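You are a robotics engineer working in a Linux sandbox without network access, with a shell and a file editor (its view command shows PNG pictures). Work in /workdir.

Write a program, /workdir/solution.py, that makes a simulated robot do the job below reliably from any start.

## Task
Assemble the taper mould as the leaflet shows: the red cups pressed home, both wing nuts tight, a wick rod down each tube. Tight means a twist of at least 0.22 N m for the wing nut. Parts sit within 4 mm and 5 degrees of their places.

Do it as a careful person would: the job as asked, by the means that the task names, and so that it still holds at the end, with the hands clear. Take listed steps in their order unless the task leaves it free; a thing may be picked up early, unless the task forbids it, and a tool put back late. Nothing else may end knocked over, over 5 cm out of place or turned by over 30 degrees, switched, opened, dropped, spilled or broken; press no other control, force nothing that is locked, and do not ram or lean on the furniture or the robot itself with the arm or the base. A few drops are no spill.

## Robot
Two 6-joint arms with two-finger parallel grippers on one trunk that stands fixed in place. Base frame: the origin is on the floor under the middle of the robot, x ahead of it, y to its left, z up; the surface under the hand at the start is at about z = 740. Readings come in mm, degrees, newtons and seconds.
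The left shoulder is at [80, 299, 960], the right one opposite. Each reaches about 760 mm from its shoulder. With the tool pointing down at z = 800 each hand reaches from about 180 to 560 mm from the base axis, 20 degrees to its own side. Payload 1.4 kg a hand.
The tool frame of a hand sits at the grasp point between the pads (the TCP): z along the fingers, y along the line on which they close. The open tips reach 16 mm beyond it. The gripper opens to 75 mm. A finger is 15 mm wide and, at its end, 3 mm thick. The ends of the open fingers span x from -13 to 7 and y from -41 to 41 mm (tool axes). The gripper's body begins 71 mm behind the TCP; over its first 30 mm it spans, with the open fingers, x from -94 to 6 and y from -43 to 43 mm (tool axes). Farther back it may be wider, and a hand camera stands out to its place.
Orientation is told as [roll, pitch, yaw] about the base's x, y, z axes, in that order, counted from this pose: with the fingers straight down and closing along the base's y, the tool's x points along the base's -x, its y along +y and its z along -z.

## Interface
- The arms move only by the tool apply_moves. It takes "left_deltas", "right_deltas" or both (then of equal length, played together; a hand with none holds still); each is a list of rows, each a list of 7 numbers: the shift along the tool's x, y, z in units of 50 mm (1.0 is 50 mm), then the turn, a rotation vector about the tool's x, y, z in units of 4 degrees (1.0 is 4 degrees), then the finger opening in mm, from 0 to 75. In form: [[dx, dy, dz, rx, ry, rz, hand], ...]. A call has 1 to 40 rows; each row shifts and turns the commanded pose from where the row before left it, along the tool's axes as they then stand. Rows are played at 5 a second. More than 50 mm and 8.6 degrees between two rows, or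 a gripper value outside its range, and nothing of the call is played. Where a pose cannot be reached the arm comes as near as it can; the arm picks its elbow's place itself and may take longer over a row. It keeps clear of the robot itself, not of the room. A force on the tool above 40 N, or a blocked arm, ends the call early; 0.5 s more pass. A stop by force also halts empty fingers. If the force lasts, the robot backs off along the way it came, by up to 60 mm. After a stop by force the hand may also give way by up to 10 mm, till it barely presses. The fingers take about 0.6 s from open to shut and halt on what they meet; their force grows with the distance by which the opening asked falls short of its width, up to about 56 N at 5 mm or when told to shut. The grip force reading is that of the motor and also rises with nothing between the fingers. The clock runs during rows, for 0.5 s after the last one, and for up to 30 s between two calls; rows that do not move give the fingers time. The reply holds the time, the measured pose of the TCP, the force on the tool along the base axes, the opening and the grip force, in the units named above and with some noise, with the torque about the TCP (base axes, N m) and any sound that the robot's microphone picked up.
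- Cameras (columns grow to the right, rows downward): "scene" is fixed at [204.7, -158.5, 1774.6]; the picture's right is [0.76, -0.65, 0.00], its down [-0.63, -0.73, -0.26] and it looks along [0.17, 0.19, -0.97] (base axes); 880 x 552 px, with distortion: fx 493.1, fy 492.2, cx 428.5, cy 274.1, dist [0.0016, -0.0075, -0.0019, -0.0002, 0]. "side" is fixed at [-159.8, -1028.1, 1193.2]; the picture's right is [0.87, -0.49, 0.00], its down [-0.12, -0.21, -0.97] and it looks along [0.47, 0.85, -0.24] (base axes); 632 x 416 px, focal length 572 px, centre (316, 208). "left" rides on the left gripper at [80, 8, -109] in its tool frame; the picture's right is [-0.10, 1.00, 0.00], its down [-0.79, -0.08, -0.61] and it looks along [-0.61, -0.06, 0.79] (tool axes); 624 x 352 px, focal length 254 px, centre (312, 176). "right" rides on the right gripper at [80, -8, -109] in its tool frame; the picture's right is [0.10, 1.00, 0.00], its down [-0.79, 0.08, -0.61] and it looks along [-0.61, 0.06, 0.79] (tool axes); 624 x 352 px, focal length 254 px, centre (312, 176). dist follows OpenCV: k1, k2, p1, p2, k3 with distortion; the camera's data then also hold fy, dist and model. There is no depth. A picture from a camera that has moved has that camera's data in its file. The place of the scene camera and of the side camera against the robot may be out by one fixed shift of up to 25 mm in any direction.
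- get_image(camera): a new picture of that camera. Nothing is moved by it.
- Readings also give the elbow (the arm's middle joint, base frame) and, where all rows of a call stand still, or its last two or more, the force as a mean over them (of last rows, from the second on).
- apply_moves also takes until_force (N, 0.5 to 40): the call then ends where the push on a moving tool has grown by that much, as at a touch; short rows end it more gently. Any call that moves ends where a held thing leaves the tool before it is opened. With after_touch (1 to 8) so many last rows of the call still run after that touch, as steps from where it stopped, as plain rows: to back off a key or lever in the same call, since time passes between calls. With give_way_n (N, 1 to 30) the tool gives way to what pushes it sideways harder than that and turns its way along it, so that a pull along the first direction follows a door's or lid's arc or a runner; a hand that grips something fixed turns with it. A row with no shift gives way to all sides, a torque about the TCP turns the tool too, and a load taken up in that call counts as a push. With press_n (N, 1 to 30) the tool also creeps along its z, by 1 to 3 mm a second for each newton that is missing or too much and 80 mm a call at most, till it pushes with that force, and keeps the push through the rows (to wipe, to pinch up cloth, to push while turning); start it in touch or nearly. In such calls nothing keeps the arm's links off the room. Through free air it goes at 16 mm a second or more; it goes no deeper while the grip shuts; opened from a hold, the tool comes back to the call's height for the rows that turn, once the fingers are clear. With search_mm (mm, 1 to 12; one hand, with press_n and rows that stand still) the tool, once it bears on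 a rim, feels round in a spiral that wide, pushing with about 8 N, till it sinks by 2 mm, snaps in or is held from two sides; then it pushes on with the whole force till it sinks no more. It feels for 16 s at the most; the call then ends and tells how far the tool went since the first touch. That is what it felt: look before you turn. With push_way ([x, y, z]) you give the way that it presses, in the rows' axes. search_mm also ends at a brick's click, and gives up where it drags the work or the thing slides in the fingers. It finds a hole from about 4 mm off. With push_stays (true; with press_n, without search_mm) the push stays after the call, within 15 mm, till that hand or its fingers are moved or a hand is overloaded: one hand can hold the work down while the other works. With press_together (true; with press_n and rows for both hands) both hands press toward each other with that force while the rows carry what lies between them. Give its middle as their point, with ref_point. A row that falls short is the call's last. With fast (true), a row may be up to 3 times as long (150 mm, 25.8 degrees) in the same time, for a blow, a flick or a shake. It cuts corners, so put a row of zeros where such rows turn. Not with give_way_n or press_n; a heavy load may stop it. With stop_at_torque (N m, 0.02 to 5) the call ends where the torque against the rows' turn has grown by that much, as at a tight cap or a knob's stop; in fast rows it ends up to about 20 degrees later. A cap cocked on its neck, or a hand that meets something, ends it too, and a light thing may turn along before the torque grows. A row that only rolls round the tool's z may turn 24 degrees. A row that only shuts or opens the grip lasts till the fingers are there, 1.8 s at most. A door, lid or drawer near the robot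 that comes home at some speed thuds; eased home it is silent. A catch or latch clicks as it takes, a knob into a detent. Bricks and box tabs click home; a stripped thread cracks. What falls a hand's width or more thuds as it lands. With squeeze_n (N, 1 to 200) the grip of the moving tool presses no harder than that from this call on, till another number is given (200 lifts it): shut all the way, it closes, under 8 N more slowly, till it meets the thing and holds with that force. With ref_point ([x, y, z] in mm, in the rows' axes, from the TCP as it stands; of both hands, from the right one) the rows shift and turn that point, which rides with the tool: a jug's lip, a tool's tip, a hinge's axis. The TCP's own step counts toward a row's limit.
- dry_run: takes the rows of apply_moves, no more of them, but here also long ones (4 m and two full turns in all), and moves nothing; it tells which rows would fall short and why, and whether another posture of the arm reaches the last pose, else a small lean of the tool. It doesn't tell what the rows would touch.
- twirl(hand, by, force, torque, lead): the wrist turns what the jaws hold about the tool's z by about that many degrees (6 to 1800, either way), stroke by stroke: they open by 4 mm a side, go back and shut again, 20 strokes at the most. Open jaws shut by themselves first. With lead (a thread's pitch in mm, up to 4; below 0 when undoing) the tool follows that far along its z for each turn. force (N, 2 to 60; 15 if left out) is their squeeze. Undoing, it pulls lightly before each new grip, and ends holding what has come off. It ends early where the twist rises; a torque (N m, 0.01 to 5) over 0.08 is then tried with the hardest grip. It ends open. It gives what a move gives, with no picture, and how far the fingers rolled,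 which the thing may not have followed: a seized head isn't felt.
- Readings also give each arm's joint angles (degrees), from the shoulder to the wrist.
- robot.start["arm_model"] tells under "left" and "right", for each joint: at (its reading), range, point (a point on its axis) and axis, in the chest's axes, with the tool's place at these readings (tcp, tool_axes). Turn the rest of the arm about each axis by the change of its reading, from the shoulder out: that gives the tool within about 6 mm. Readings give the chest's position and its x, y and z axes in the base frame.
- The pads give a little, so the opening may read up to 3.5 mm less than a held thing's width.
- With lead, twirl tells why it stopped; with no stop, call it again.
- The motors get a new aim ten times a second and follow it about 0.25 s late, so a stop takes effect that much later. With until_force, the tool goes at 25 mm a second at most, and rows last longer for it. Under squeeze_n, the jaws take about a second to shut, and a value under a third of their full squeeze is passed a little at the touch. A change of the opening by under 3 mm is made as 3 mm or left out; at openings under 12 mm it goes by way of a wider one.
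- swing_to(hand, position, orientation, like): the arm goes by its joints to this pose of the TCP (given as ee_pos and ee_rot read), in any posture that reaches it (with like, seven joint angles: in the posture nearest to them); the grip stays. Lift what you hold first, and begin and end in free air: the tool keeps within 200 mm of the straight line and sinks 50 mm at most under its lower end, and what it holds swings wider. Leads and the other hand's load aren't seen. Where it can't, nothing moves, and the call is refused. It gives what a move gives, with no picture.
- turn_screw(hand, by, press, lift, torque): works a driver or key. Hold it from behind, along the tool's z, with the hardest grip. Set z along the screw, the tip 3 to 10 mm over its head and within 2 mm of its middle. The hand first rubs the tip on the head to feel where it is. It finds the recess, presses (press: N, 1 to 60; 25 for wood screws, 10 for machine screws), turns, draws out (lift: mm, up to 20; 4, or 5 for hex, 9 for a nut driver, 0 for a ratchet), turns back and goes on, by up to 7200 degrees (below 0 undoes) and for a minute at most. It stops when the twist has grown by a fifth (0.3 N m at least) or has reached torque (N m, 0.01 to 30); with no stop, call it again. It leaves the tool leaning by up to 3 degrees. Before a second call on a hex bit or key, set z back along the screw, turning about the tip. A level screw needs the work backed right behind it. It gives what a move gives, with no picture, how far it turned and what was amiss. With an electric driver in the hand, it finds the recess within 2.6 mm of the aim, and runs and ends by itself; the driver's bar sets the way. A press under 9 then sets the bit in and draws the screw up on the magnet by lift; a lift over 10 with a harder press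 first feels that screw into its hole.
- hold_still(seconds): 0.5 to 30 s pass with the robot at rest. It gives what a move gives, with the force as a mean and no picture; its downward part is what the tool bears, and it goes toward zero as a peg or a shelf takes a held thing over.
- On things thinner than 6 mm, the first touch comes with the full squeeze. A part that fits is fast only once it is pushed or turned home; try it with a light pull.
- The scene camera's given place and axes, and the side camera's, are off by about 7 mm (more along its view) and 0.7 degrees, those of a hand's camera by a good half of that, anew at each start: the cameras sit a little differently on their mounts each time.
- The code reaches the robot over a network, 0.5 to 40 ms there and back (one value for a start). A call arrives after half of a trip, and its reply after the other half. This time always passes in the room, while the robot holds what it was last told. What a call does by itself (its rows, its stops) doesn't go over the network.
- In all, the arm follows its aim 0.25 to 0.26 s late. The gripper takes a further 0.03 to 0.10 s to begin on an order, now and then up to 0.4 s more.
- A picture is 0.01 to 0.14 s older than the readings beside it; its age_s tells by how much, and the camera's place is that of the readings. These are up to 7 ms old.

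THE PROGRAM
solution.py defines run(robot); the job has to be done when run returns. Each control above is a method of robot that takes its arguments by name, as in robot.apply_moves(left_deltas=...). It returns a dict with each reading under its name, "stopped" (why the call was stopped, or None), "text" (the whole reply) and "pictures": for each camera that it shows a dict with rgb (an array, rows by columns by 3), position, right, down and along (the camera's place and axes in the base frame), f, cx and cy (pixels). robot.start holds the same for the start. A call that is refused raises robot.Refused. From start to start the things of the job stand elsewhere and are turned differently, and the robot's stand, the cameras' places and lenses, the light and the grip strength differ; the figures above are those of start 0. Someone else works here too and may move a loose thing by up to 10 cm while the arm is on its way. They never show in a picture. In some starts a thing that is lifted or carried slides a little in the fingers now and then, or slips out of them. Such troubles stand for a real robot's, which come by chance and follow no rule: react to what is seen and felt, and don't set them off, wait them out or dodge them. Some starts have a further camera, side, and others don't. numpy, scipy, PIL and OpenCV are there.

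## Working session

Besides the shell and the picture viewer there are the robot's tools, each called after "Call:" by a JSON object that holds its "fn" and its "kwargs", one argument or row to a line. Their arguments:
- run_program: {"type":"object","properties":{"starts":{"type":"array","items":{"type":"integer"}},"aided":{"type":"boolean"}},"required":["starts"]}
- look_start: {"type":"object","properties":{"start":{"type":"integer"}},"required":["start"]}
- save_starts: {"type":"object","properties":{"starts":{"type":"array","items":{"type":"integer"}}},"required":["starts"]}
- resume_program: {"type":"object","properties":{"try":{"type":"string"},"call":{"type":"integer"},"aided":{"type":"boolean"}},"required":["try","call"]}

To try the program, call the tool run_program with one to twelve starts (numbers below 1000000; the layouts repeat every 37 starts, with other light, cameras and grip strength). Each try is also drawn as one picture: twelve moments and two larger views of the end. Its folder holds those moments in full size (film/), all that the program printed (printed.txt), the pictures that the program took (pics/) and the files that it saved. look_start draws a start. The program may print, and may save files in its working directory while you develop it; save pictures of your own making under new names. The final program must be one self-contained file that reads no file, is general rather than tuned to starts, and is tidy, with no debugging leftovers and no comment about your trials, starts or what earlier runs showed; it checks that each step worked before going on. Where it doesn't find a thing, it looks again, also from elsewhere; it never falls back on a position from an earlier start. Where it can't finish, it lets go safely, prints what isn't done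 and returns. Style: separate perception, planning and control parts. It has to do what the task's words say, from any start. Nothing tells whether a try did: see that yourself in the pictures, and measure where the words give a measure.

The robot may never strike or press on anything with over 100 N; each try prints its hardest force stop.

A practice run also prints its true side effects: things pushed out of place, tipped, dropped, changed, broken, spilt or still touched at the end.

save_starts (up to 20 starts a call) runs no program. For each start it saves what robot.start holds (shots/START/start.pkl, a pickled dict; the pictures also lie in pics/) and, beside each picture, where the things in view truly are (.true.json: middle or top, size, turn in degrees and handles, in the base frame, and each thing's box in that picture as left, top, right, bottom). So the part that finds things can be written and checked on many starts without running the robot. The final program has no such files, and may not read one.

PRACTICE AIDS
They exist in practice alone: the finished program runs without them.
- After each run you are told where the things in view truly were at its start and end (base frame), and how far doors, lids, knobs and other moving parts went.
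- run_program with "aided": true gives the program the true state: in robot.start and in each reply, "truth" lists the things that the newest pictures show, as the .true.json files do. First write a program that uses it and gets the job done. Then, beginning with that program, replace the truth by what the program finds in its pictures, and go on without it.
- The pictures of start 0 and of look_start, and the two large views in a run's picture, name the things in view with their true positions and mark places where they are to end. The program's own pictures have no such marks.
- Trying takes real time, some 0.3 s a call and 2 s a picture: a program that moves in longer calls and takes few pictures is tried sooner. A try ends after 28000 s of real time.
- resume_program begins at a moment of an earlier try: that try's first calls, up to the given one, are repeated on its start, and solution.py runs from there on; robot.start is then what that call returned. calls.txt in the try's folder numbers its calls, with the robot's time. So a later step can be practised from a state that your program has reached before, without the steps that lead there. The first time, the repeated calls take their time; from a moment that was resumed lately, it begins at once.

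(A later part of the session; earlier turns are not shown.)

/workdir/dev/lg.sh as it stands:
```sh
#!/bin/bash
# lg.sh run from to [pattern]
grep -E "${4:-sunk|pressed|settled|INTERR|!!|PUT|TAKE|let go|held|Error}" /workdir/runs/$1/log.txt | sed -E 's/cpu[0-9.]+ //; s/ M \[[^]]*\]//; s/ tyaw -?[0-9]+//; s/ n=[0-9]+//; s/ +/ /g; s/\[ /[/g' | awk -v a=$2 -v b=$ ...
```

```bash
cd /workdir/dev; W=190 ./lg.sh 028_start129 610 740 'INTERR|!!|PUT|TAKE|LOSE|SEARCH|RIDD|confirm|let go|took|look|sunk'; cat hv.py; cat vw.py
```

```text
 610 1377 look129 r 177/186 s4 m[0.4 -0.2 -0.4]
 610 1377 confirm wing nut yaw 100 ev 1.00 0.60 0.94 nut [0. -132. 863.6] tilt 0 err [0. 0. 0.6] ttilt 0
 610 1377 TAKE right rod [-26.1 -320.7 809. ] tilt 0 err [-2.1 -0.7 -1. ] ttilt 1 cost 11.6 slant 30 open 29
 613 1381 LOSE tube [-110.6 -323.6 839. ] tilt 0
 613 1381 look130 r 220/238 s2 m[0.1 0.2 -0.4]
 615 1382 look131 r 199/236 s2 m[-0.3 0. -0.2]
 619 1392 sunk [0. 0.2 1.5] tcp [-27.2 -325.9 867.1] sl 30 F [1.1 0.7 0.7] w 29.1 g 0
 620 1395 took tcp [-27.2 -326.3 867.1] sl 30 F [0.1 0.5 0.9] w 5.4 g 24
 621 1395 look132 r 181/207 s3 m[0.1 0.4 -0.3] hf 30/73 s0 d[0.1 -0.2 0. 0.1 0.1 0. ] held rod [-25.7 -320.8 808.9] tilt 0 err [-0.7 -1.8 -1.1] ttilt 1
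 622 1397 PUT 1w cost 10.5 [0. -26. 874.] slant 30
 624 1402 look133 r 145/149 s3 m[-0.1 0.1 0.3] hf 54/71 s2 d[-0.5 -0.1 -0. 0.4 -2.2 0. ] held rod [-1.8 -28.1 932.7] tilt 1 err [-1.8 -0.1 -1.3] ttilt 1
 629 1411 look134 r 146/150 s2 m[0.1 0. 0.4] hf 54/71 s2 d[-1.3 -0.1 -0.6 0.3 -1.6 0.3] held rod [-1.5 -26.2 928.2] tilt 0 err [-1.5 -0.2 -1.8] ttilt 1
 634 1420 look135 r 142/147 s1 m[-0. -0.2 -0.2] hf 50/72 s1 d[-0.6 -0. -0.3 0.2 -1.2 0.1] held rod [-1.1 -26.4 934.2] tilt 0 err [-2.1 -0.4 -0.8] ttilt 1
 635 1423 sunk [-0.1 -2.2 -4.7] tcp [-4.7 -29.8 969.2] sl 30 F [-2.1 -2.3 -1.8] w 5.4 g 24
 636 1427 sunk [0.6 1.9 2.8] tcp [-4.8 -27.3 899.5] sl 30 F [-0.3 0.5 0.7] w 5.4 g 24
 639 1434 sunk [4.4 3.2 8.8] tcp [-3. -26.1 891.5] sl 31 F [-0.7 -0.4 1.8] w 5.4 g 24
 640 1434 look136 r 73/80 s2 m[0.4 -0.2 0.3] hf 19/72 s1 d[-1.1 0.1 -0.6 0.2 -0.1 -0. ] held rod [3.2 -23. 833.6] tilt 1 err [-1.8 -0. -1.4] ttilt 0
 641 1435 let go rod [3.2 -23. 833.6] tilt 1 err [-1.8 -0. -1.4] ttilt 0 tcp [-2.3 -27. 891.5] sl 31 F [-0.6 -0.7 0.1] w 15.4 g 0
 643 1437 look137 r 148/156 s1 m[-0.3 0.2 0.1]
 643 1437 confirm wick rod yaw 30 ev 1.00 0.68 0.58 rod [0. -26. 827.7] tilt 0 err [-5. -3. -7.3] ttilt 0
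 646 1449 look138 l 117/138 s6 m[0.8 0.1 -0. ]
 646 1449 confirm wick rod yaw 51 ev 1.00 0.65 0.10 rod [0. -26. 827.7] tilt 0 err [-5. -3. -7.3] ttilt 0
 646 1449 TAKE left rod [0. -26. 827.7] tilt 0 err [-5. -3. -7.3] ttilt 0 cost 3.5 slant 38 open 41
 648 1454 look139 l 70/85 s7 m[0.1 -0.6 0. ]
 648 1454 confirm wick rod yaw 165 ev 1.00 0.60 0.29 rod [0. -26. 827.7] tilt 0 err [-5. -3. -7.3] ttilt 0
 652 1463 sunk [1.4 1.7 0.3] tcp [-4.8 -24.9 883.9] sl 38 F [-0.1 0.3 0.1] w 41.0 g 0
 653 1467 took tcp [-5. -25.2 883.9] sl 38 F [0. -0.1 1.2] w 5.4 g 24
 654 1467 look140 l 56/68 s3 m[-0.1 -0.4 0.3] hf 5/83 s0 d[-0.2 -0. -0.1 0.1 -0. 0.4] held rod [-0.1 -24.8 827.7] tilt 0 err [-6.1 0.2 -7.3] ttilt 0
 655 1470 PUT 3 cost 1.2 [0. 78. 874.] slant 38
 657 1473 look141 l 100/108 s2 m[-0. -0.3 -0.2] hf 54/81 s2 d[-0.5 0.3 0.2 0.7 -0.7 0.7] held rod [-2.9 78.4 933.4] tilt 0 err [-5.9 0.4 -6.6] ttilt 1
 662 1482 look142 l 99/106 s4 m[0.2 -0.4 0.3] hf 53/82 s1 d[-0.3 0.3 0.2 0.5 -0.6 0.5] held rod [1.2 77.6 930.3] tilt 0 err [-5.8 0.6 -7.7] ttilt 0
 667 1490 look143 l 99/106 s4 m[-0.1 -0.5 -0.4] hf 49/82 s0 d[-0.4 0.2 -0.1 -0.1 -0.4 0.1] held rod [0.4 78.4 928.8] tilt 0 err [-5.6 0.4 -7.2] ttilt 1
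 668 1493 sunk [-0.4 1. 0.5] tcp [-4.7 79.4 972.4] sl 37 F [0.3 -0.7 0.2] w 5.4 g 24
 669 1497 sunk [1.3 -1. 5.1] tcp [-4.1 77.8 900. ] sl 38 F [0.6 -0.5 -0.4] w 5.4 g 24
 672 1504 sunk [0.7 -0. 3.9] tcp [-4.3 78.6 884.7] sl 38 F [-0.4 -0.5 2.8] w 5.4 g 24
 673 1504 look144 l 78/97 s2 m[-0.1 -0.3 -0.4] hf 9/80 s1 d[-0.4 -0. -0.3 -0.1 0. 0.6] held rod [0.6 78.3 828.5] tilt 0 err [-5.4 0.3 -6.5] ttilt 1
 674 1506 let go rod [0.6 78.3 828.5] tilt 0 err [-5.4 0.3 -6.5] ttilt 1 tcp [-4.5 78.3 884.6] sl 38 F [-0.9 1.4 -0.8] w 15.5 g 0
 676 1507 look145 l 79/83 s2 m[0.1 -0.1 -0.3]
 676 1507 confirm wick rod yaw 1 ev 1.00 0.52 0.53 rod [0. 78. 827.7] tilt 0 err [-6. 0. -7.3] ttilt 1
 679 1520 look146 r 169/172 s6 m[-0.5 0.3 -0.4]
 679 1520 confirm wick rod yaw 43 ev 1.00 0.64 0.16 rod [0. 78. 827.7] tilt 0 err [-6. 0. -7.3] ttilt 1
 680 1528 TAKE left rod [0. 78. 827.7] tilt 0 err [-6. 0. -7.3] ttilt 1 cost 1.4 slant 23 open 36
 682 1532 look147 l 159/163 s1 m[0.3 -0.1 0.2]
 682 1532 confirm wick rod yaw 6 ev 1.00 0.55 0.51 rod [0. 78. 827.7] tilt 0 err [-6. 0. -7.3] ttilt 1
 684 1538 sunk [0.9 -0.4 0. ] tcp [-3.4 76.6 884.9] sl 23 F [0.3 -0.4 0.2] w 35.5 g 0
 685 1541 took tcp [-4.1 77.4 884.5] sl 22 F [-0.5 1.1 0.9] w 5.4 g 23
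 686 1541 look148 l 137/140 s5 m[0.1 -0.6 0.5] hf 12/64 s2 d[-1. 0. -0.8 0.5 -0.2 0.7] held rod [-0.1 78.3 827.7] tilt 0 err [-6.1 -0.7 -7.3] ttilt 1
 687 1544 PUT 3 cost 0.4 [0. 78. 874.] slant 22
 689 1547 look149 l 134/147 s3 m[-0.4 -0.2 -0.3] hf 34/63 s1 d[-1. 0.2 -0.7 0.1 -0.5 0.1] held rod [-0.3 78.2 932.7] tilt 1 err [-6.3 1.2 -6.3] ttilt 1
 694 1555 look150 l 131/144 s7 m[0.1 -0.7 0.3] hf 39/64 s2 d[-1.1 0.2 -0.7 0.2 -0.5 0.2] held rod [0.3 78.9 930.8] tilt 0 err [-6.7 0.9 -7.2] ttilt 1
 695 1558 sunk [-1.4 -0.7 -1.7] tcp [-4.8 77.7 970.8] sl 22 F [0.3 -1.1 -0.5] w 5.6 g 24
 696 1562 sunk [1.1 0.9 2.3] tcp [-3.3 79.3 897.7] sl 22 F [-0.8 -0.1 0.1] w 5.6 g 24
 699 1569 sunk [0.7 0.6 3.2] tcp [-3.5 79.3 884.7] sl 22 F [1.4 -0.9 3.3] w 5.6 g 24
 700 1569 look151 l 136/147 s8 m[-0.3 -0.9 0.3] hf 11/65 s2 d[-1.1 -0.1 -0.9 0.3 -0.2 1. ] held rod [0.7 78.9 827.9] tilt 0 err [-6.3 0.9 -7.1] ttilt 1
 701 1570 let go rod [0.7 78.9 827.9] tilt 0 err [-6.3 -1.1 -7.1] ttilt 1 tcp [-3.3 77.5 885.1] sl 23 F [0.6 -1. -0.3] w 15.7 g 0
 703 1572 look152 l 166/179 s6 m[-0.3 -0.5 -0.6]
 703 1572 confirm wick rod yaw 10 ev 1.00 0.40 0.29 rod [0. 78. 827.7] tilt 0 err [-7. -2. -7.3] ttilt 1
 706 1584 look153 r 147/148 s2 m[0. 0.2 -0.1]
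 706 1584 confirm wick rod yaw 176 ev 1.00 0.49 0.20 rod [0. 78. 827.7] tilt 0 err [-7. -2. -7.3] ttilt 1
 707 1591 TAKE left rod [0. 78. 827.7] tilt 0 err [-7. -2. -7.3] ttilt 1 cost 0.8 slant 23 open 22
 709 1596 LOSE rod [26.5 185.6 768.1] tilt 90
 709 1596 look154 l 170/189 s2 m[0.2 0.3 0.2]
 709 1596 confirm wick rod yaw 3 ev 1.00 0.45 0.34 rod [0. 78. 827.7] tilt 0 err [-7. -2. -7.3] ttilt 1
 712 1604 sunk [0.5 0.5 -1. ] tcp [-3.9 78.8 883.9] sl 23 F [0.2 -0.3 0.6] w 21.6 g 0
 713 1605 took tcp [-4.4 77.6 884. ] sl 23 F [0.2 -0.6 0. ] w 5.8 g 20
 714 1605 look155 l 128/139 s4 m[0.4 0.5 0.4] hf 11/62 s2 d[-0.7 -0.5 -0.8 -0.1 -0.1 0.2] held rod [-0. 77.2 827.7] tilt 0 err [-6. 0.2 -7.3] ttilt 0
 715 1609 PUT 3 cost 0.4 [0. 78. 874.] slant 23
 717 1610 look156 l 132/145 s2 m[-0.2 -0.1 -0.3] hf 39/65 s1 d[-0.8 0.2 -0.4 0.1 -0.5 0.5] held rod [-0.6 81. 931.1] tilt 1 err [-5.6 -0. -6.9] ttilt 1
 722 1619 look157 l 130/142 s1 m[-0.2 -0.1 0.1] hf 40/65 s1 d[-0.8 0.1 -0.4 -0. -0.6 0.4] held rod [-0.2 78.6 930.2] tilt 0 err [-5.2 0.6 -6.8] ttilt 1
 723 1622 sunk [-1.3 -0.1 -3.8] tcp [-4.5 77.8 968.2] sl 22 F [-0.3 -0.4 0.4] w 5.8 g 19
 724 1626 sunk [1.1 -0.5 3.6] tcp [-3.9 77.8 898.5] sl 23 F [1.1 0.3 -0.4] w 5.8 g 19
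 727 1633 sunk [1.2 0.2 3.1] tcp [-3.9 78.3 884.1] sl 23 F [-0.5 -0.4 2.9] w 5.8 g 19
 728 1633 look158 l 135/146 s5 m[-0.2 -0.6 0. ] hf 9/64 s2 d[-1. 0.4 -0.7 0.3 -0.2 0.4] held rod [0.8 78.2 827.8] tilt 0 err [-5.2 1.2 -7.2] ttilt 0
 729 1634 let go rod [0.8 78.2 827.8] tilt 0 err [-5.2 1.2 -7.2] ttilt 0 tcp [-4.3 77.5 884.3] sl 23 F [1. -0.4 -0.1] w 15.7 g 0
 731 1636 look159 l 177/187 s2 m[0. -0. -0.3]
 731 1636 confirm wick rod yaw -1 ev 1.00 0.57 0.53 rod [0. 78. 827.7] tilt 0 err [-6. 1. -7.3] ttilt 0
 734 1648 look160 r 166/167 s3 m[0.5 0. 0.1]
 734 1648 confirm wick rod yaw 52 ev 1.00 0.60 0.12 rod [0. 78. 827.7] tilt 0 err [-6. 1. -7.3] ttilt 0
 735 1656 TAKE left rod [0. 78. 827.7] tilt 0 err [-6. 1. -7.3] ttilt 0 cost 1.6 slant 23 open 36
 737 1661 look161 l 139/144 s0 m[-0. -0. -0.2]
 737 1661 confirm wick rod yaw 12 ev 1.00 0.71 0.44 rod [0. 78. 827.7] tilt 0 err [-6. 1. -7.3] ttilt 0
"""show held views: hv.py run n n n"""
from harness import *
def heldview(w,fit=True,scale=2):
    im=cv2.resize(w.rgb,None,fx=scale,fy=scale,interpolation=cv2.INTER_CUBIC)
    if w.hold:
        kind,grip=w.hold; c=copy.copy(w); c.camera=w.seat
        e=part_edges(c,kind,invert(grip)); e=e[~c.behind(e[:,0],bounds(finger_pieces(w.width)+HAND_BODY))]
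        for a in ((c.project(e[:,0])+.5)*scale).astype(int): cv2.circle(im,tuple(a.tolist()),1,(0,255,255),-1)
    return im
def grid_sheet(ims,n,name='/workdir/tmp/a.png'):
    ims=list(ims)
    while len(ims)%n: ims.append(ims[0]*0)
    cv2.imwrite(name,np.vstack([np.hstack(ims[i:i+n]) for i in range(0,len(ims),n)])[...,::-1])
if __name__=='__main__':
    ims=[]
    for a in sys.argv[1:]:
        if not a.isdigit(): run=a; continue
        w=load_view(f'/workdir/runs/{run}/views/{int(a):03d}.pkl'); im=heldview(w)[160:560,424:824].copy(); cv2.putText(im,a,(2,14),0,.5,(255,255,0)); ims.append(im)
    grid_sheet(ims,min(4,len(ims)))
"""vw.py run n n ... [colour]: whole views, with the likeness mask"""
from harness import *
from hv import grid_sheet
ims=[]; col=None
for a in sys.argv[1:]:
    if a in('BLUE','BRASS','RED','BRIGHT'): col=globals()[a]; continue
    if not a.isdigit(): run=a; continue
    w=load_view(f'/workdir/runs/{run}/views/{int(a):03d}.pkl'); im=w.rgb.copy(); cv2.putText(im,a,(2,14),0,.5,(255,255,0)); ims.append(im)
    if col is not None:
        m=(w.rgb//2).copy(); m[likeness(w,col)>0]=(255,0,255); m[w.free==0]//=2; ims.append(m)
grid_sheet(ims,2)
```

```bash
cd /workdir/dev; OMP_NUM_THREADS=1 python3 vw.py 028_start129 137 145 146 147 153 160
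```

```text
(no output)
```

View /workdir/tmp/a.png

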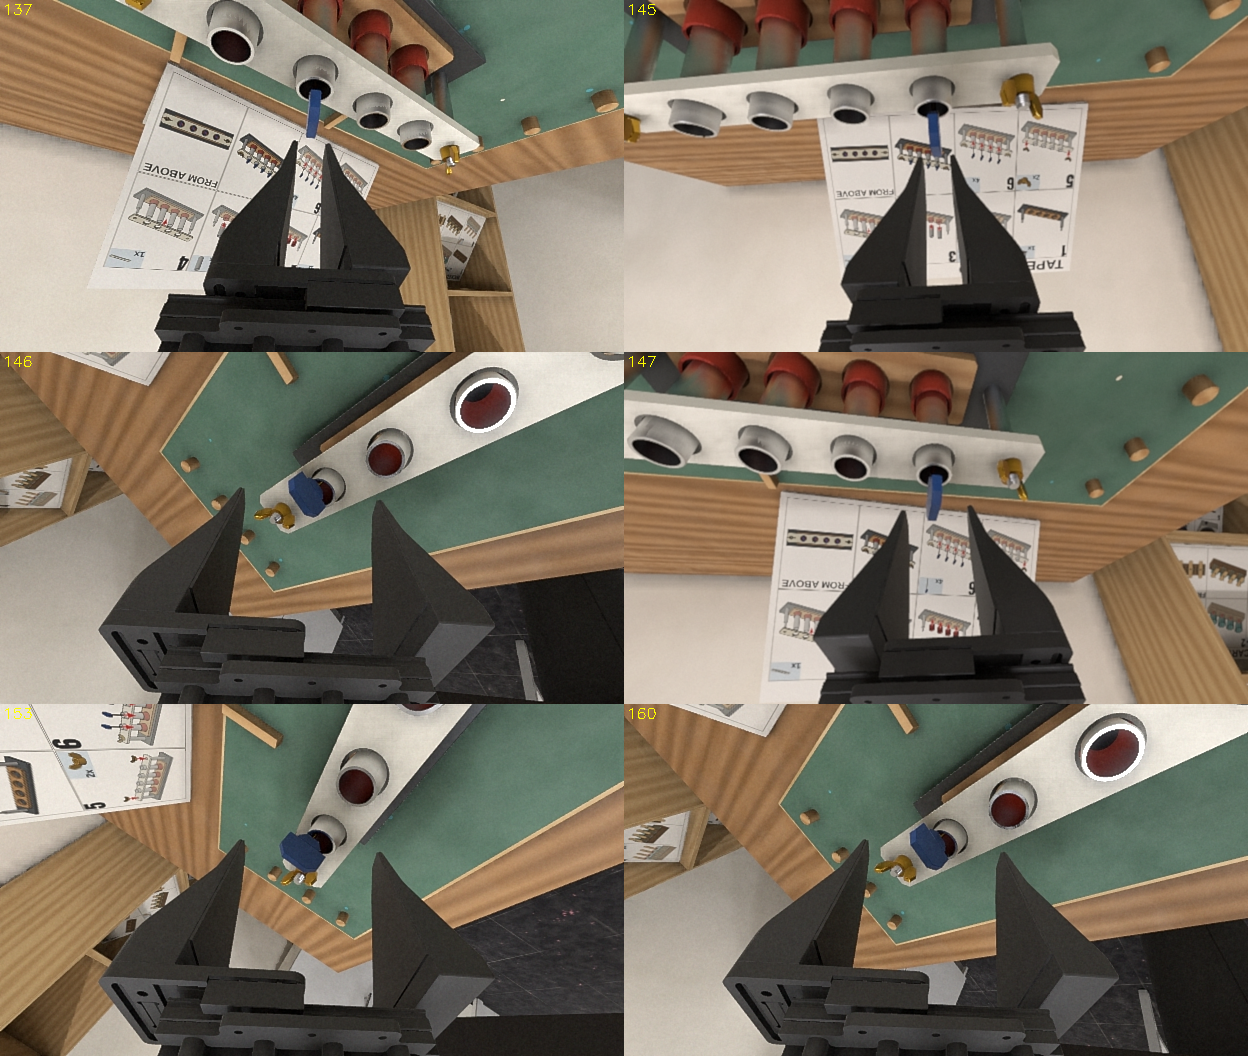

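```bash
cd /workdir/dev; W=170 ./lg.sh 028_start139 0 2000 'INTERR|!!|PUT|TAKE|LOSE|SEARCH|RIDD|confirm (tube|guide)|let go (tube|plate)' | head -70; ls ../runs/028_start139 ../runs/028_start139/film
```

```text
 35 67 TAKE right cup [-114.1 58.9 767.9] tilt 0 err [-0.1 -0.1 -0.1] ttilt 0 cost 0.5 slant 0 open 48
 39 72 LOSE cup [-114. 59.3 767.6] tilt 0
 39 72 INTERR Trying again: the part isn't where it was.
 41 76 TAKE right cup [-100.3 88.8 767.9] tilt 0 cost 0.6 slant 0 open 48
 43 80 LOSE cup [-100.3 88.8 767.9] tilt 0
 43 80 INTERR Trying again: the part isn't where it was.
 45 83 TAKE right cup [-78.3 139.5 768. ] tilt 0 err [0.7 0.5 -0. ] ttilt 0 cost 1.1 slant 15 open 48
 56 102 PUT 2 cost 0.4 [0. 26. 782.] slant 15
 67 121 !! heard: snap
 70 123 TAKE right cup [-138. 222.8 767.5] tilt 0 err [-0. 0.8 -0.5] ttilt 0 cost 1.6 slant 23 open 48
 81 143 !! stopped in row 5 (right hand): the held thing left the tool; the commanded pose is now the measured one
 81 143 INTERR Trying again: stopped in row 5 (right hand): the held thing left the tool; the commanded pose is now the measured one.
 82 143 !! stopped in row 1 (right hand): the held thing left the tool; the commanded pose is now the measured one
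 82 143 LOSE cup [-137.9 223.3 794.9] tilt 1 err [2.1 3.3 26.9] ttilt 0
 83 145 SEARCH cup
 86 152 LOSE tube [-90.5 3.5 794. ] tilt 0
 86 152 TAKE right cup [-90.9 -26. 767.8] tilt 0 err [0.1 0. -0.2] ttilt 0 cost 0.5 slant 0 open 48
 97 173 PUT 0 cost 0.2 [0. -78. 782.] slant 0
 99 176 LOSE tube [-237.4 153. 752. ] tilt 90
 105 186 !! heard: snap
 108 188 TAKE right cup [-140.2 220.3 767.6] tilt 0 err [-0.2 0.3 -0.4] ttilt 0 cost 1.7 slant 22 open 48
 119 207 PUT 1 cost 0.9 [0. -26. 782.] slant 22
 130 227 !! heard: snap
 134 235 TAKE left cup [48.1 198.9 767.6] tilt 0 err [0.1 -0.1 -0.4] ttilt 0 cost 3.3 slant 22 open 48
 144 253 LOSE tube [111.1 425.2 752. ] tilt 90 err [-0.9 3.2 0. ] ttilt 90
 145 255 PUT 3 cost 2.2 [0. 78. 782.] slant 23
 154 274 !! heard: snap
 157 276 TAKE left tube [-11.1 376.9 793.9] tilt 0 err [-0.1 -0.1 -0.1] ttilt 0 cost 0.8 slant 23 open 40
 159 282 LOSE tube [86.7 366.8 764.9] tilt 90
 166 292 PUT 3 cost 0.4 [0. 78. 826.] slant 23
 182 328 let go tube [0.3 77.9 825.7] tilt 0 err [0.3 -0.1 -0.3] ttilt 0 tcp [-2.4 80. 851.4] sl 23 F [0.9 -0.6 0.3] w 34.1 g 0
 184 330 LOSE tube [32.5 107. 794. ] tilt 0
 184 330 confirm tube yaw -30 ev 0.71 0.87 0.80 tube [0. 78. 826.] tilt 0 err [0. 0. 0.] ttilt 0
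 184 330 TAKE left tube [-64.7 283.1 793.5] tilt 0 err [0.3 0.1 -0.5] ttilt 0 cost 2.0 slant 37 open 40
 195 349 PUT 1 cost 1.2 [0. -26. 826.] slant 38
 216 404 let go tube [0.9 -25.1 826.2] tilt 0 err [0.9 0.9 0.2] ttilt 0 tcp [-1.8 -24. 852.2] sl 38 F [2.2 -0.8 -0.6] w 33.5 g 0
 218 406 confirm tube yaw -45 ev 0.00 0.00 0.91 tube [0. -26. 826.] tilt 0 err [0. 0. 0.] ttilt 0
 221 417 confirm tube yaw -45 ev 1.00 0.72 0.78 tube [0. -26. 826.] tilt 0 err [0. 0. 0.] ttilt 0
 222 424 TAKE left tube [-191.2 289.5 751.6] tilt 90 err [-0.2 0.5 -0.4] ttilt 90 cost 14.6 slant 7 open 40
 233 443 PUT Nonew cost 13.9 [-105. 180. 765.] slant 7
 238 453 let go tube [-104.8 179. 764.8] tilt 90 err [0.2 -0. -0.2] ttilt 90 tcp [-129.2 179.2 773.8] sl 8 F [0.4 0.4 0.2] w 33.8 g 0
 240 460 TAKE right tube [-104.8 179. 765. ] tilt 90 err [0.2 -0. -0. ] ttilt 90 cost 5.8 slant 53 open 40
 251 482 !! stopped in row 5 (right hand): the held thing left the tool; the commanded pose is now the measured one
 251 482 INTERR Trying again: stopped in row 5 (right hand): the held thing left the tool; the commanded pose is now the measured one.
 252 484 LOSE tube [-101.6 180.8 792.2] tilt 89 err [7.4 2.8 27.2] ttilt 90
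 253 485 SEARCH tube
 256 492 TAKE right tube [-109.6 187.4 765. ] tilt 90 err [-0.6 9.4 -0. ] ttilt 90 cost 5.8 slant 52 open 40
 258 500 LOSE tube [-109.6 187.4 765. ] tilt 90 err [-0.6 9.4 -0. ] ttilt 90
 258 500 INTERR Trying again: the part isn't where it was.
 260 504 TAKE right tube [-108.8 177. 765.2] tilt 90 err [0.2 -1. 0.2] ttilt 90 cost 5.8 slant 52 open 40
 271 526 PUT Nonew cost 9.2 [-120. -15. 794.] slant 37
 276 539 let go tube [-118. -13.9 793.8] tilt 1 err [-1. -1.9 -0.2] ttilt 0 tcp [-120.1 -11.2 826.2] sl 38 F [0.3 0.1 0.6] w 33.8 g 0
 277 541 TAKE right tube [-118. -13.9 794. ] tilt 0 err [-1. -1.9 0. ] ttilt 0 cost 0.3 slant 7 open 40
 288 560 PUT 0 cost 0.1 [0. -78. 826.] slant 8
 316 642 let go tube [-1.1 -79. 822.6] tilt 0 err [-1.1 -1. -3.4] ttilt 0 tcp [-4.5 -78.8 850.5] sl 7 F [-0.2 -0.2 -0.5] w 34.3 g 0
 318 643 confirm tube yaw 15 ev 0.74 0.65 0.80 tube [0. -78. 826.] tilt 0 err [0. 0. 0.] ttilt 0
 319 649 TAKE left tube [112.1 421.9 751.4] tilt 90 err [0.1 -0.1 -0.6] ttilt 90 cost 15.4 slant 33 open 40
 330 669 PUT Nonew cost 11.0 [-120. 75. 794.] slant 61
 335 682 let go tube [-119.1 73.9 796.7] tilt 3 err [0.9 8.9 2.7] ttilt 180 tcp [-110.3 89.3 827. ] sl 63 F [0.2 0. 0.4] w 34.3 g 0
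 337 689 TAKE right tube [-119.1 73.9 794. ] tilt 0 err [0.9 8.9 0. ] ttilt 180 cost 0.9 slant 23 open 40
 339 694 LOSE tube [-119.1 73.9 794. ] tilt 0 err [0.9 8.9 0. ] ttilt 180
 339 694 INTERR Trying again: the part isn't where it was.
 341 697 TAKE right tube [-119.9 65.2 794. ] tilt 0 err [0.1 0.2 -0. ] ttilt 180 cost 0.9 slant 22 open 40
 351 711 PUT 2 cost 0.4 [0. 26. 826.] slant 23
 370 751 let go tube [0.7 25.3 827.2] tilt 0 err [0.7 -0.7 1.2] ttilt 180 tcp [-1.9 24.9 854.8] sl 23 F [-0.2 0.1 0. ] w 33.5 g 0
 372 752 confirm tube yaw 30 ev 0.87 0.64 0.81 tube [0. 26. 826.] tilt 0 err [0. 0. 0.] ttilt 180
 372 752 TAKE right plate [126.7 0.5 770.7] tilt 0 err [-0.3 0.5 -0.3] ttilt 0 cost 58.9 slant 22 open 60
 382 773 LOSE plate [126.7 0.5 770.7] tilt 0 err [6.7 -0.5 -0.3] ttilt 0
 382 773 INTERR Trying again: the fingers shut to 0.0 mm on the guide plate.
 384 777 SEARCH guide plate
../runs/028_start139:
calls.txt
ck
film
film.png
log.txt
mould_used.py
pics
printed.txt
rec.pkl
solution.py
views

../runs/028_start139/film:
00_0s.png
01_72s.png
02_152s.png
03_240s.png
04_473s.png
05_714s.png
06_911s.png
07_1251s.png
08_1700s.png
09_1992s.png
10_2328s.png
11_2640s.png
```

```bash
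cd /workdir/dev; W=170 ./lg.sh 028_start139 372 2000 'INTERR|!!|PUT|TAKE|LOSE|SEARCH|RIDD|confirm (tube|guide)|let go (tube|plate)' | head -120
```

```text
 372 752 confirm tube yaw 30 ev 0.87 0.64 0.81 tube [0. 26. 826.] tilt 0 err [0. 0. 0.] ttilt 180
 372 752 TAKE right plate [126.7 0.5 770.7] tilt 0 err [-0.3 0.5 -0.3] ttilt 0 cost 58.9 slant 22 open 60
 382 773 LOSE plate [126.7 0.5 770.7] tilt 0 err [6.7 -0.5 -0.3] ttilt 0
 382 773 INTERR Trying again: the fingers shut to 0.0 mm on the guide plate.
 384 777 SEARCH guide plate
 386 782 TAKE left plate [120.2 1.5 770.9] tilt 0 err [0.2 0.5 -0.1] ttilt 0 cost 21.9 slant 47 open 61
 388 789 LOSE rod [116. -320. 810.] tilt 0 err [2. 0. -0.] ttilt 1
 396 804 LOSE plate [120.3 1.4 770.7] tilt 0 err [2.3 0.4 -0.3] ttilt 0
 396 804 INTERR Trying again: the fingers shut to 0.0 mm on the guide plate.
 398 808 SEARCH guide plate
 400 814 TAKE left plate [117.7 1.7 771. ] tilt 0 err [0.7 0.7 -0. ] ttilt 0 cost 20.3 slant 33 open 61
 410 835 LOSE plate [117.7 1.7 771. ] tilt 0 err [4.7 0.7 -0. ] ttilt 0
 410 835 INTERR Trying again: the fingers shut to 0.0 mm on the guide plate.
 412 838 SEARCH guide plate
 414 844 TAKE right plate [112.4 2.1 770.9] tilt 0 err [-0.6 0.1 -0.1] ttilt 0 cost 13.7 slant 22 open 60
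 424 865 LOSE plate [113.1 1.8 770. ] tilt 0 err [-0.9 -0.2 -1. ] ttilt 0
 424 865 INTERR Trying again: the fingers shut to 0.0 mm on the guide plate.
 426 869 SEARCH guide plate
 428 875 TAKE left plate [114.2 2.1 770.9] tilt 0 err [0.2 0.1 -0.1] ttilt 0 cost 20.1 slant 40 open 61
 432 885 LOSE rod [116. -320. 810.] tilt 0 err [2. 0. -0.] ttilt 1
 439 898 PUT 0 cost 15.0 [0. 0. 849.] slant 41
 440 902 !! stopped in row 7 (left hand): the held thing left the tool; the commanded pose is now the measured one
 440 902 INTERR Trying again: stopped in row 7 (left hand): the held thing left the tool; the commanded pose is now the measured one.
 441 903 LOSE plate [49.3 1.8 901.2] tilt 0
 442 905 SEARCH guide plate
 445 911 TAKE right plate [88.7 23.7 770.9] tilt 0 err [-1.3 -0.3 2.9] ttilt 22 cost 12.3 slant 20 open 61
 456 932 PUT 0 cost 5.5 [0. 0. 849.] slant 20
 478 1010 INTERR Trying again: the guide plate doesn't go in.
 480 1013 PUT 0 cost 5.5 [0. 0. 849.] slant 19
 504 1098 INTERR Trying again: the guide plate doesn't go in.
 506 1101 PUT 0 cost 5.5 [0. 0. 849.] slant 19
 528 1175 INTERR Trying again: the guide plate doesn't go in.
 530 1178 !! heard: thud
 530 1178 PUT 0 cost 6.5 [0. 0. 849.] slant 17
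 546 1205 let go plate [0.1 -0.6 850.3] tilt 1 err [-0.9 -0.6 1.3] ttilt 0 tcp [-1.1 -62.4 857.8] sl 17 F [0.8 0.2 0.3] w 55.6 g 0
 548 1207 confirm guide plate yaw 90 ev 0.48 0.63 0.77 plate [0. 0. 849.] tilt 0 err [-1. 0. 0.] ttilt 0
 548 1207 TAKE right nut [124.7 -209.5 759.4] tilt 117 err [-0.3 -0.5 -0.6] ttilt 119 cost 26.2 slant 28 open 54
 559 1226 PUT Nonew cost 24.6 [-120. 72.7 766.3] slant 14
 566 1245 TAKE left nut [-122.1 75.4 759.9] tilt 119 err [1.9 5.4 -0.1] ttilt 95 cost 14.4 slant 48 open 54
 568 1251 INTERR Trying again: the part lies otherwise than it seemed.
 570 1254 TAKE left nut [-123.7 69.5 760.2] tilt 97 err [0.3 -0.5 0.2] ttilt 95 cost 14.9 slant 44 open 53
 580 1269 PUT Nonew cost 11.7 [-120.5 74.2 760.7] slant 34
 587 1288 TAKE right nut [-120. 73.2 763.4] tilt 0 err [2. 1.2 0.4] ttilt 0 cost 1.2 slant 8 open 54
 598 1307 PUT 0 cost 0.1 [0. -132. 866.] slant 9
 616 1354 INTERR Trying again: the wing nut has given way in the fingers.
 618 1358 PUT 0 cost 0.8 [0. -132. 866.] slant 16
 692 1620 !! stopped in row 19 (right hand): the torque grew by the amount asked; the commanded pose is now the measured one
 701 1630 LOSE rod [107. -422.5 749.4] tilt 82
 701 1630 TAKE right nut [-2. -209.9 760.8] tilt 118 err [-0. 1.1 0.8] ttilt 119 cost 25.6 slant 12 open 39
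 704 1634 LOSE nut [85.7 -359.8 763.7] tilt 1
 712 1648 RIDDANCE cost 3.2 [-121.9 76.7 766.1] slant 15
 719 1666 TAKE left nut [-119.5 74. 759.9] tilt 119 err [-2.5 3. -0.1] ttilt 95 cost 23.6 slant 8 open 54
 721 1671 INTERR Trying again: the part lies otherwise than it seemed.
 723 1675 TAKE left nut [-117.4 71.2 760.5] tilt 96 err [-0.4 0.2 0.5] ttilt 95 cost 26.3 slant 16 open 53
 734 1692 !! stopped in row 5 (left hand): the held thing left the tool; the commanded pose is now the measured one
 734 1692 INTERR Trying again: stopped in row 5 (left hand): the held thing left the tool; the commanded pose is now the measured one.
 735 1693 LOSE nut [-117.8 71.1 781.4] tilt 97 err [-0.8 5.1 21.4] ttilt 95
 736 1695 SEARCH wing nut
 741 1705 TAKE left nut [-117.3 67.1 759.8] tilt 94 err [-0.3 1.1 -0.2] ttilt 95 cost 26.6 slant 20 open 53
 751 1720 PUT Nonew cost 24.6 [-120.3 77.7 764.8] slant 0
 758 1737 TAKE right nut [-120.3 72.2 759.9] tilt 119 err [-4.3 -2.8 -0.1] ttilt 95 cost 15.4 slant 48 open 54
 760 1743 INTERR Trying again: the part lies otherwise than it seemed.
 762 1746 TAKE right nut [-115.7 74.2 760.1] tilt 98 err [0.3 -0.8 0.1] ttilt 95 cost 15.5 slant 40 open 53
 773 1762 PUT Nonew cost 12.6 [-120.8 75.5 760.7] slant 37
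 780 1782 TAKE left nut [-119.3 75.9 763.4] tilt 0 err [3.7 -2.1 0.4] ttilt 0 cost 2.2 slant 23 open 54
 790 1799 PUT 1 cost 1.1 [0. 132. 866.] slant 26
 864 2068 !! stopped in row 7 (left hand): the torque grew by the amount asked; the commanded pose is now the measured one
 878 2087 TAKE right rod [-25.9 -317.2 812.4] tilt 0 err [0.1 2.8 2.4] ttilt 1 cost 2.7 slant 38 open 29
 889 2106 PUT 0w cost 11.0 [0. -78. 874.] slant 36
 913 2182 TAKE right rod [0. -78. 827.7] tilt 0 err [1. -0. -0.3] ttilt 0 cost 2.3 slant 38 open 22
 922 2199 PUT 3 cost 1.6 [0. 78. 874.] slant 37
 943 2236 TAKE right rod [-95.7 -318.6 810.1] tilt 0 err [-0.7 0.4 0.1] ttilt 1 cost 2.1 slant 30 open 29
 954 2256 PUT 0w cost 10.1 [0. -78. 874.] slant 29
 970 2287 TAKE right rod [0. -78. 827.7] tilt 0 err [0. -0. -0.3] ttilt 0 cost 1.6 slant 30 open 22
 978 2302 PUT 2 cost 1.1 [0. 26. 874.] slant 30
1001 2341 LOSE rod [118.6 34.3 762.5] tilt 82
1001 2341 TAKE right rod [0. 26. 827.7] tilt 0 err [-7. 3. 0.7] ttilt 7 cost 2.8 slant 38 open 36
1010 2360 PUT 2 cost 1.2 [0. 26. 874.] slant 37
1012 2362 LOSE rod [84.9 54.8 767.9] tilt 90
1035 2417 TAKE right rod [0. 26. 827.7] tilt 0 err [-7. 1. 0.7] ttilt 8 cost 1.6 slant 30 open 22
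1043 2435 PUT 2 cost 1.1 [0. 26. 874.] slant 30
1064 2471 TAKE right rod [45. -318.4 809.8] tilt 0 err [-0. 0.6 -0.2] ttilt 1 cost 1.9 slant 30 open 29
1075 2491 PUT 1 cost 0.7 [0. -26. 874.] slant 29
1097 2533 LOSE rod [157.6 121.4 756. ] tilt 92
1097 2533 TAKE right rod [0. -26. 827.7] tilt 0 err [0. -1. -0.3] ttilt 0 cost 1.4 slant 30 open 22
1105 2550 PUT 1 cost 0.8 [0. -26. 874.] slant 30
1107 2552 LOSE rod [122.7 80.8 770.7] tilt 74
1125 2584 TAKE right rod [115.8 -320.3 809.6] tilt 0 err [0.8 -1.3 -0.4] ttilt 1 cost 3.5 slant 37 open 41
1136 2606 PUT 0 cost 1.2 [0. -78. 874.] slant 37
1138 2610 LOSE rod [72.8 61.7 774. ] tilt 97
1138 2610 LOSE rod [153.4 100.7 771.5] tilt 110
```

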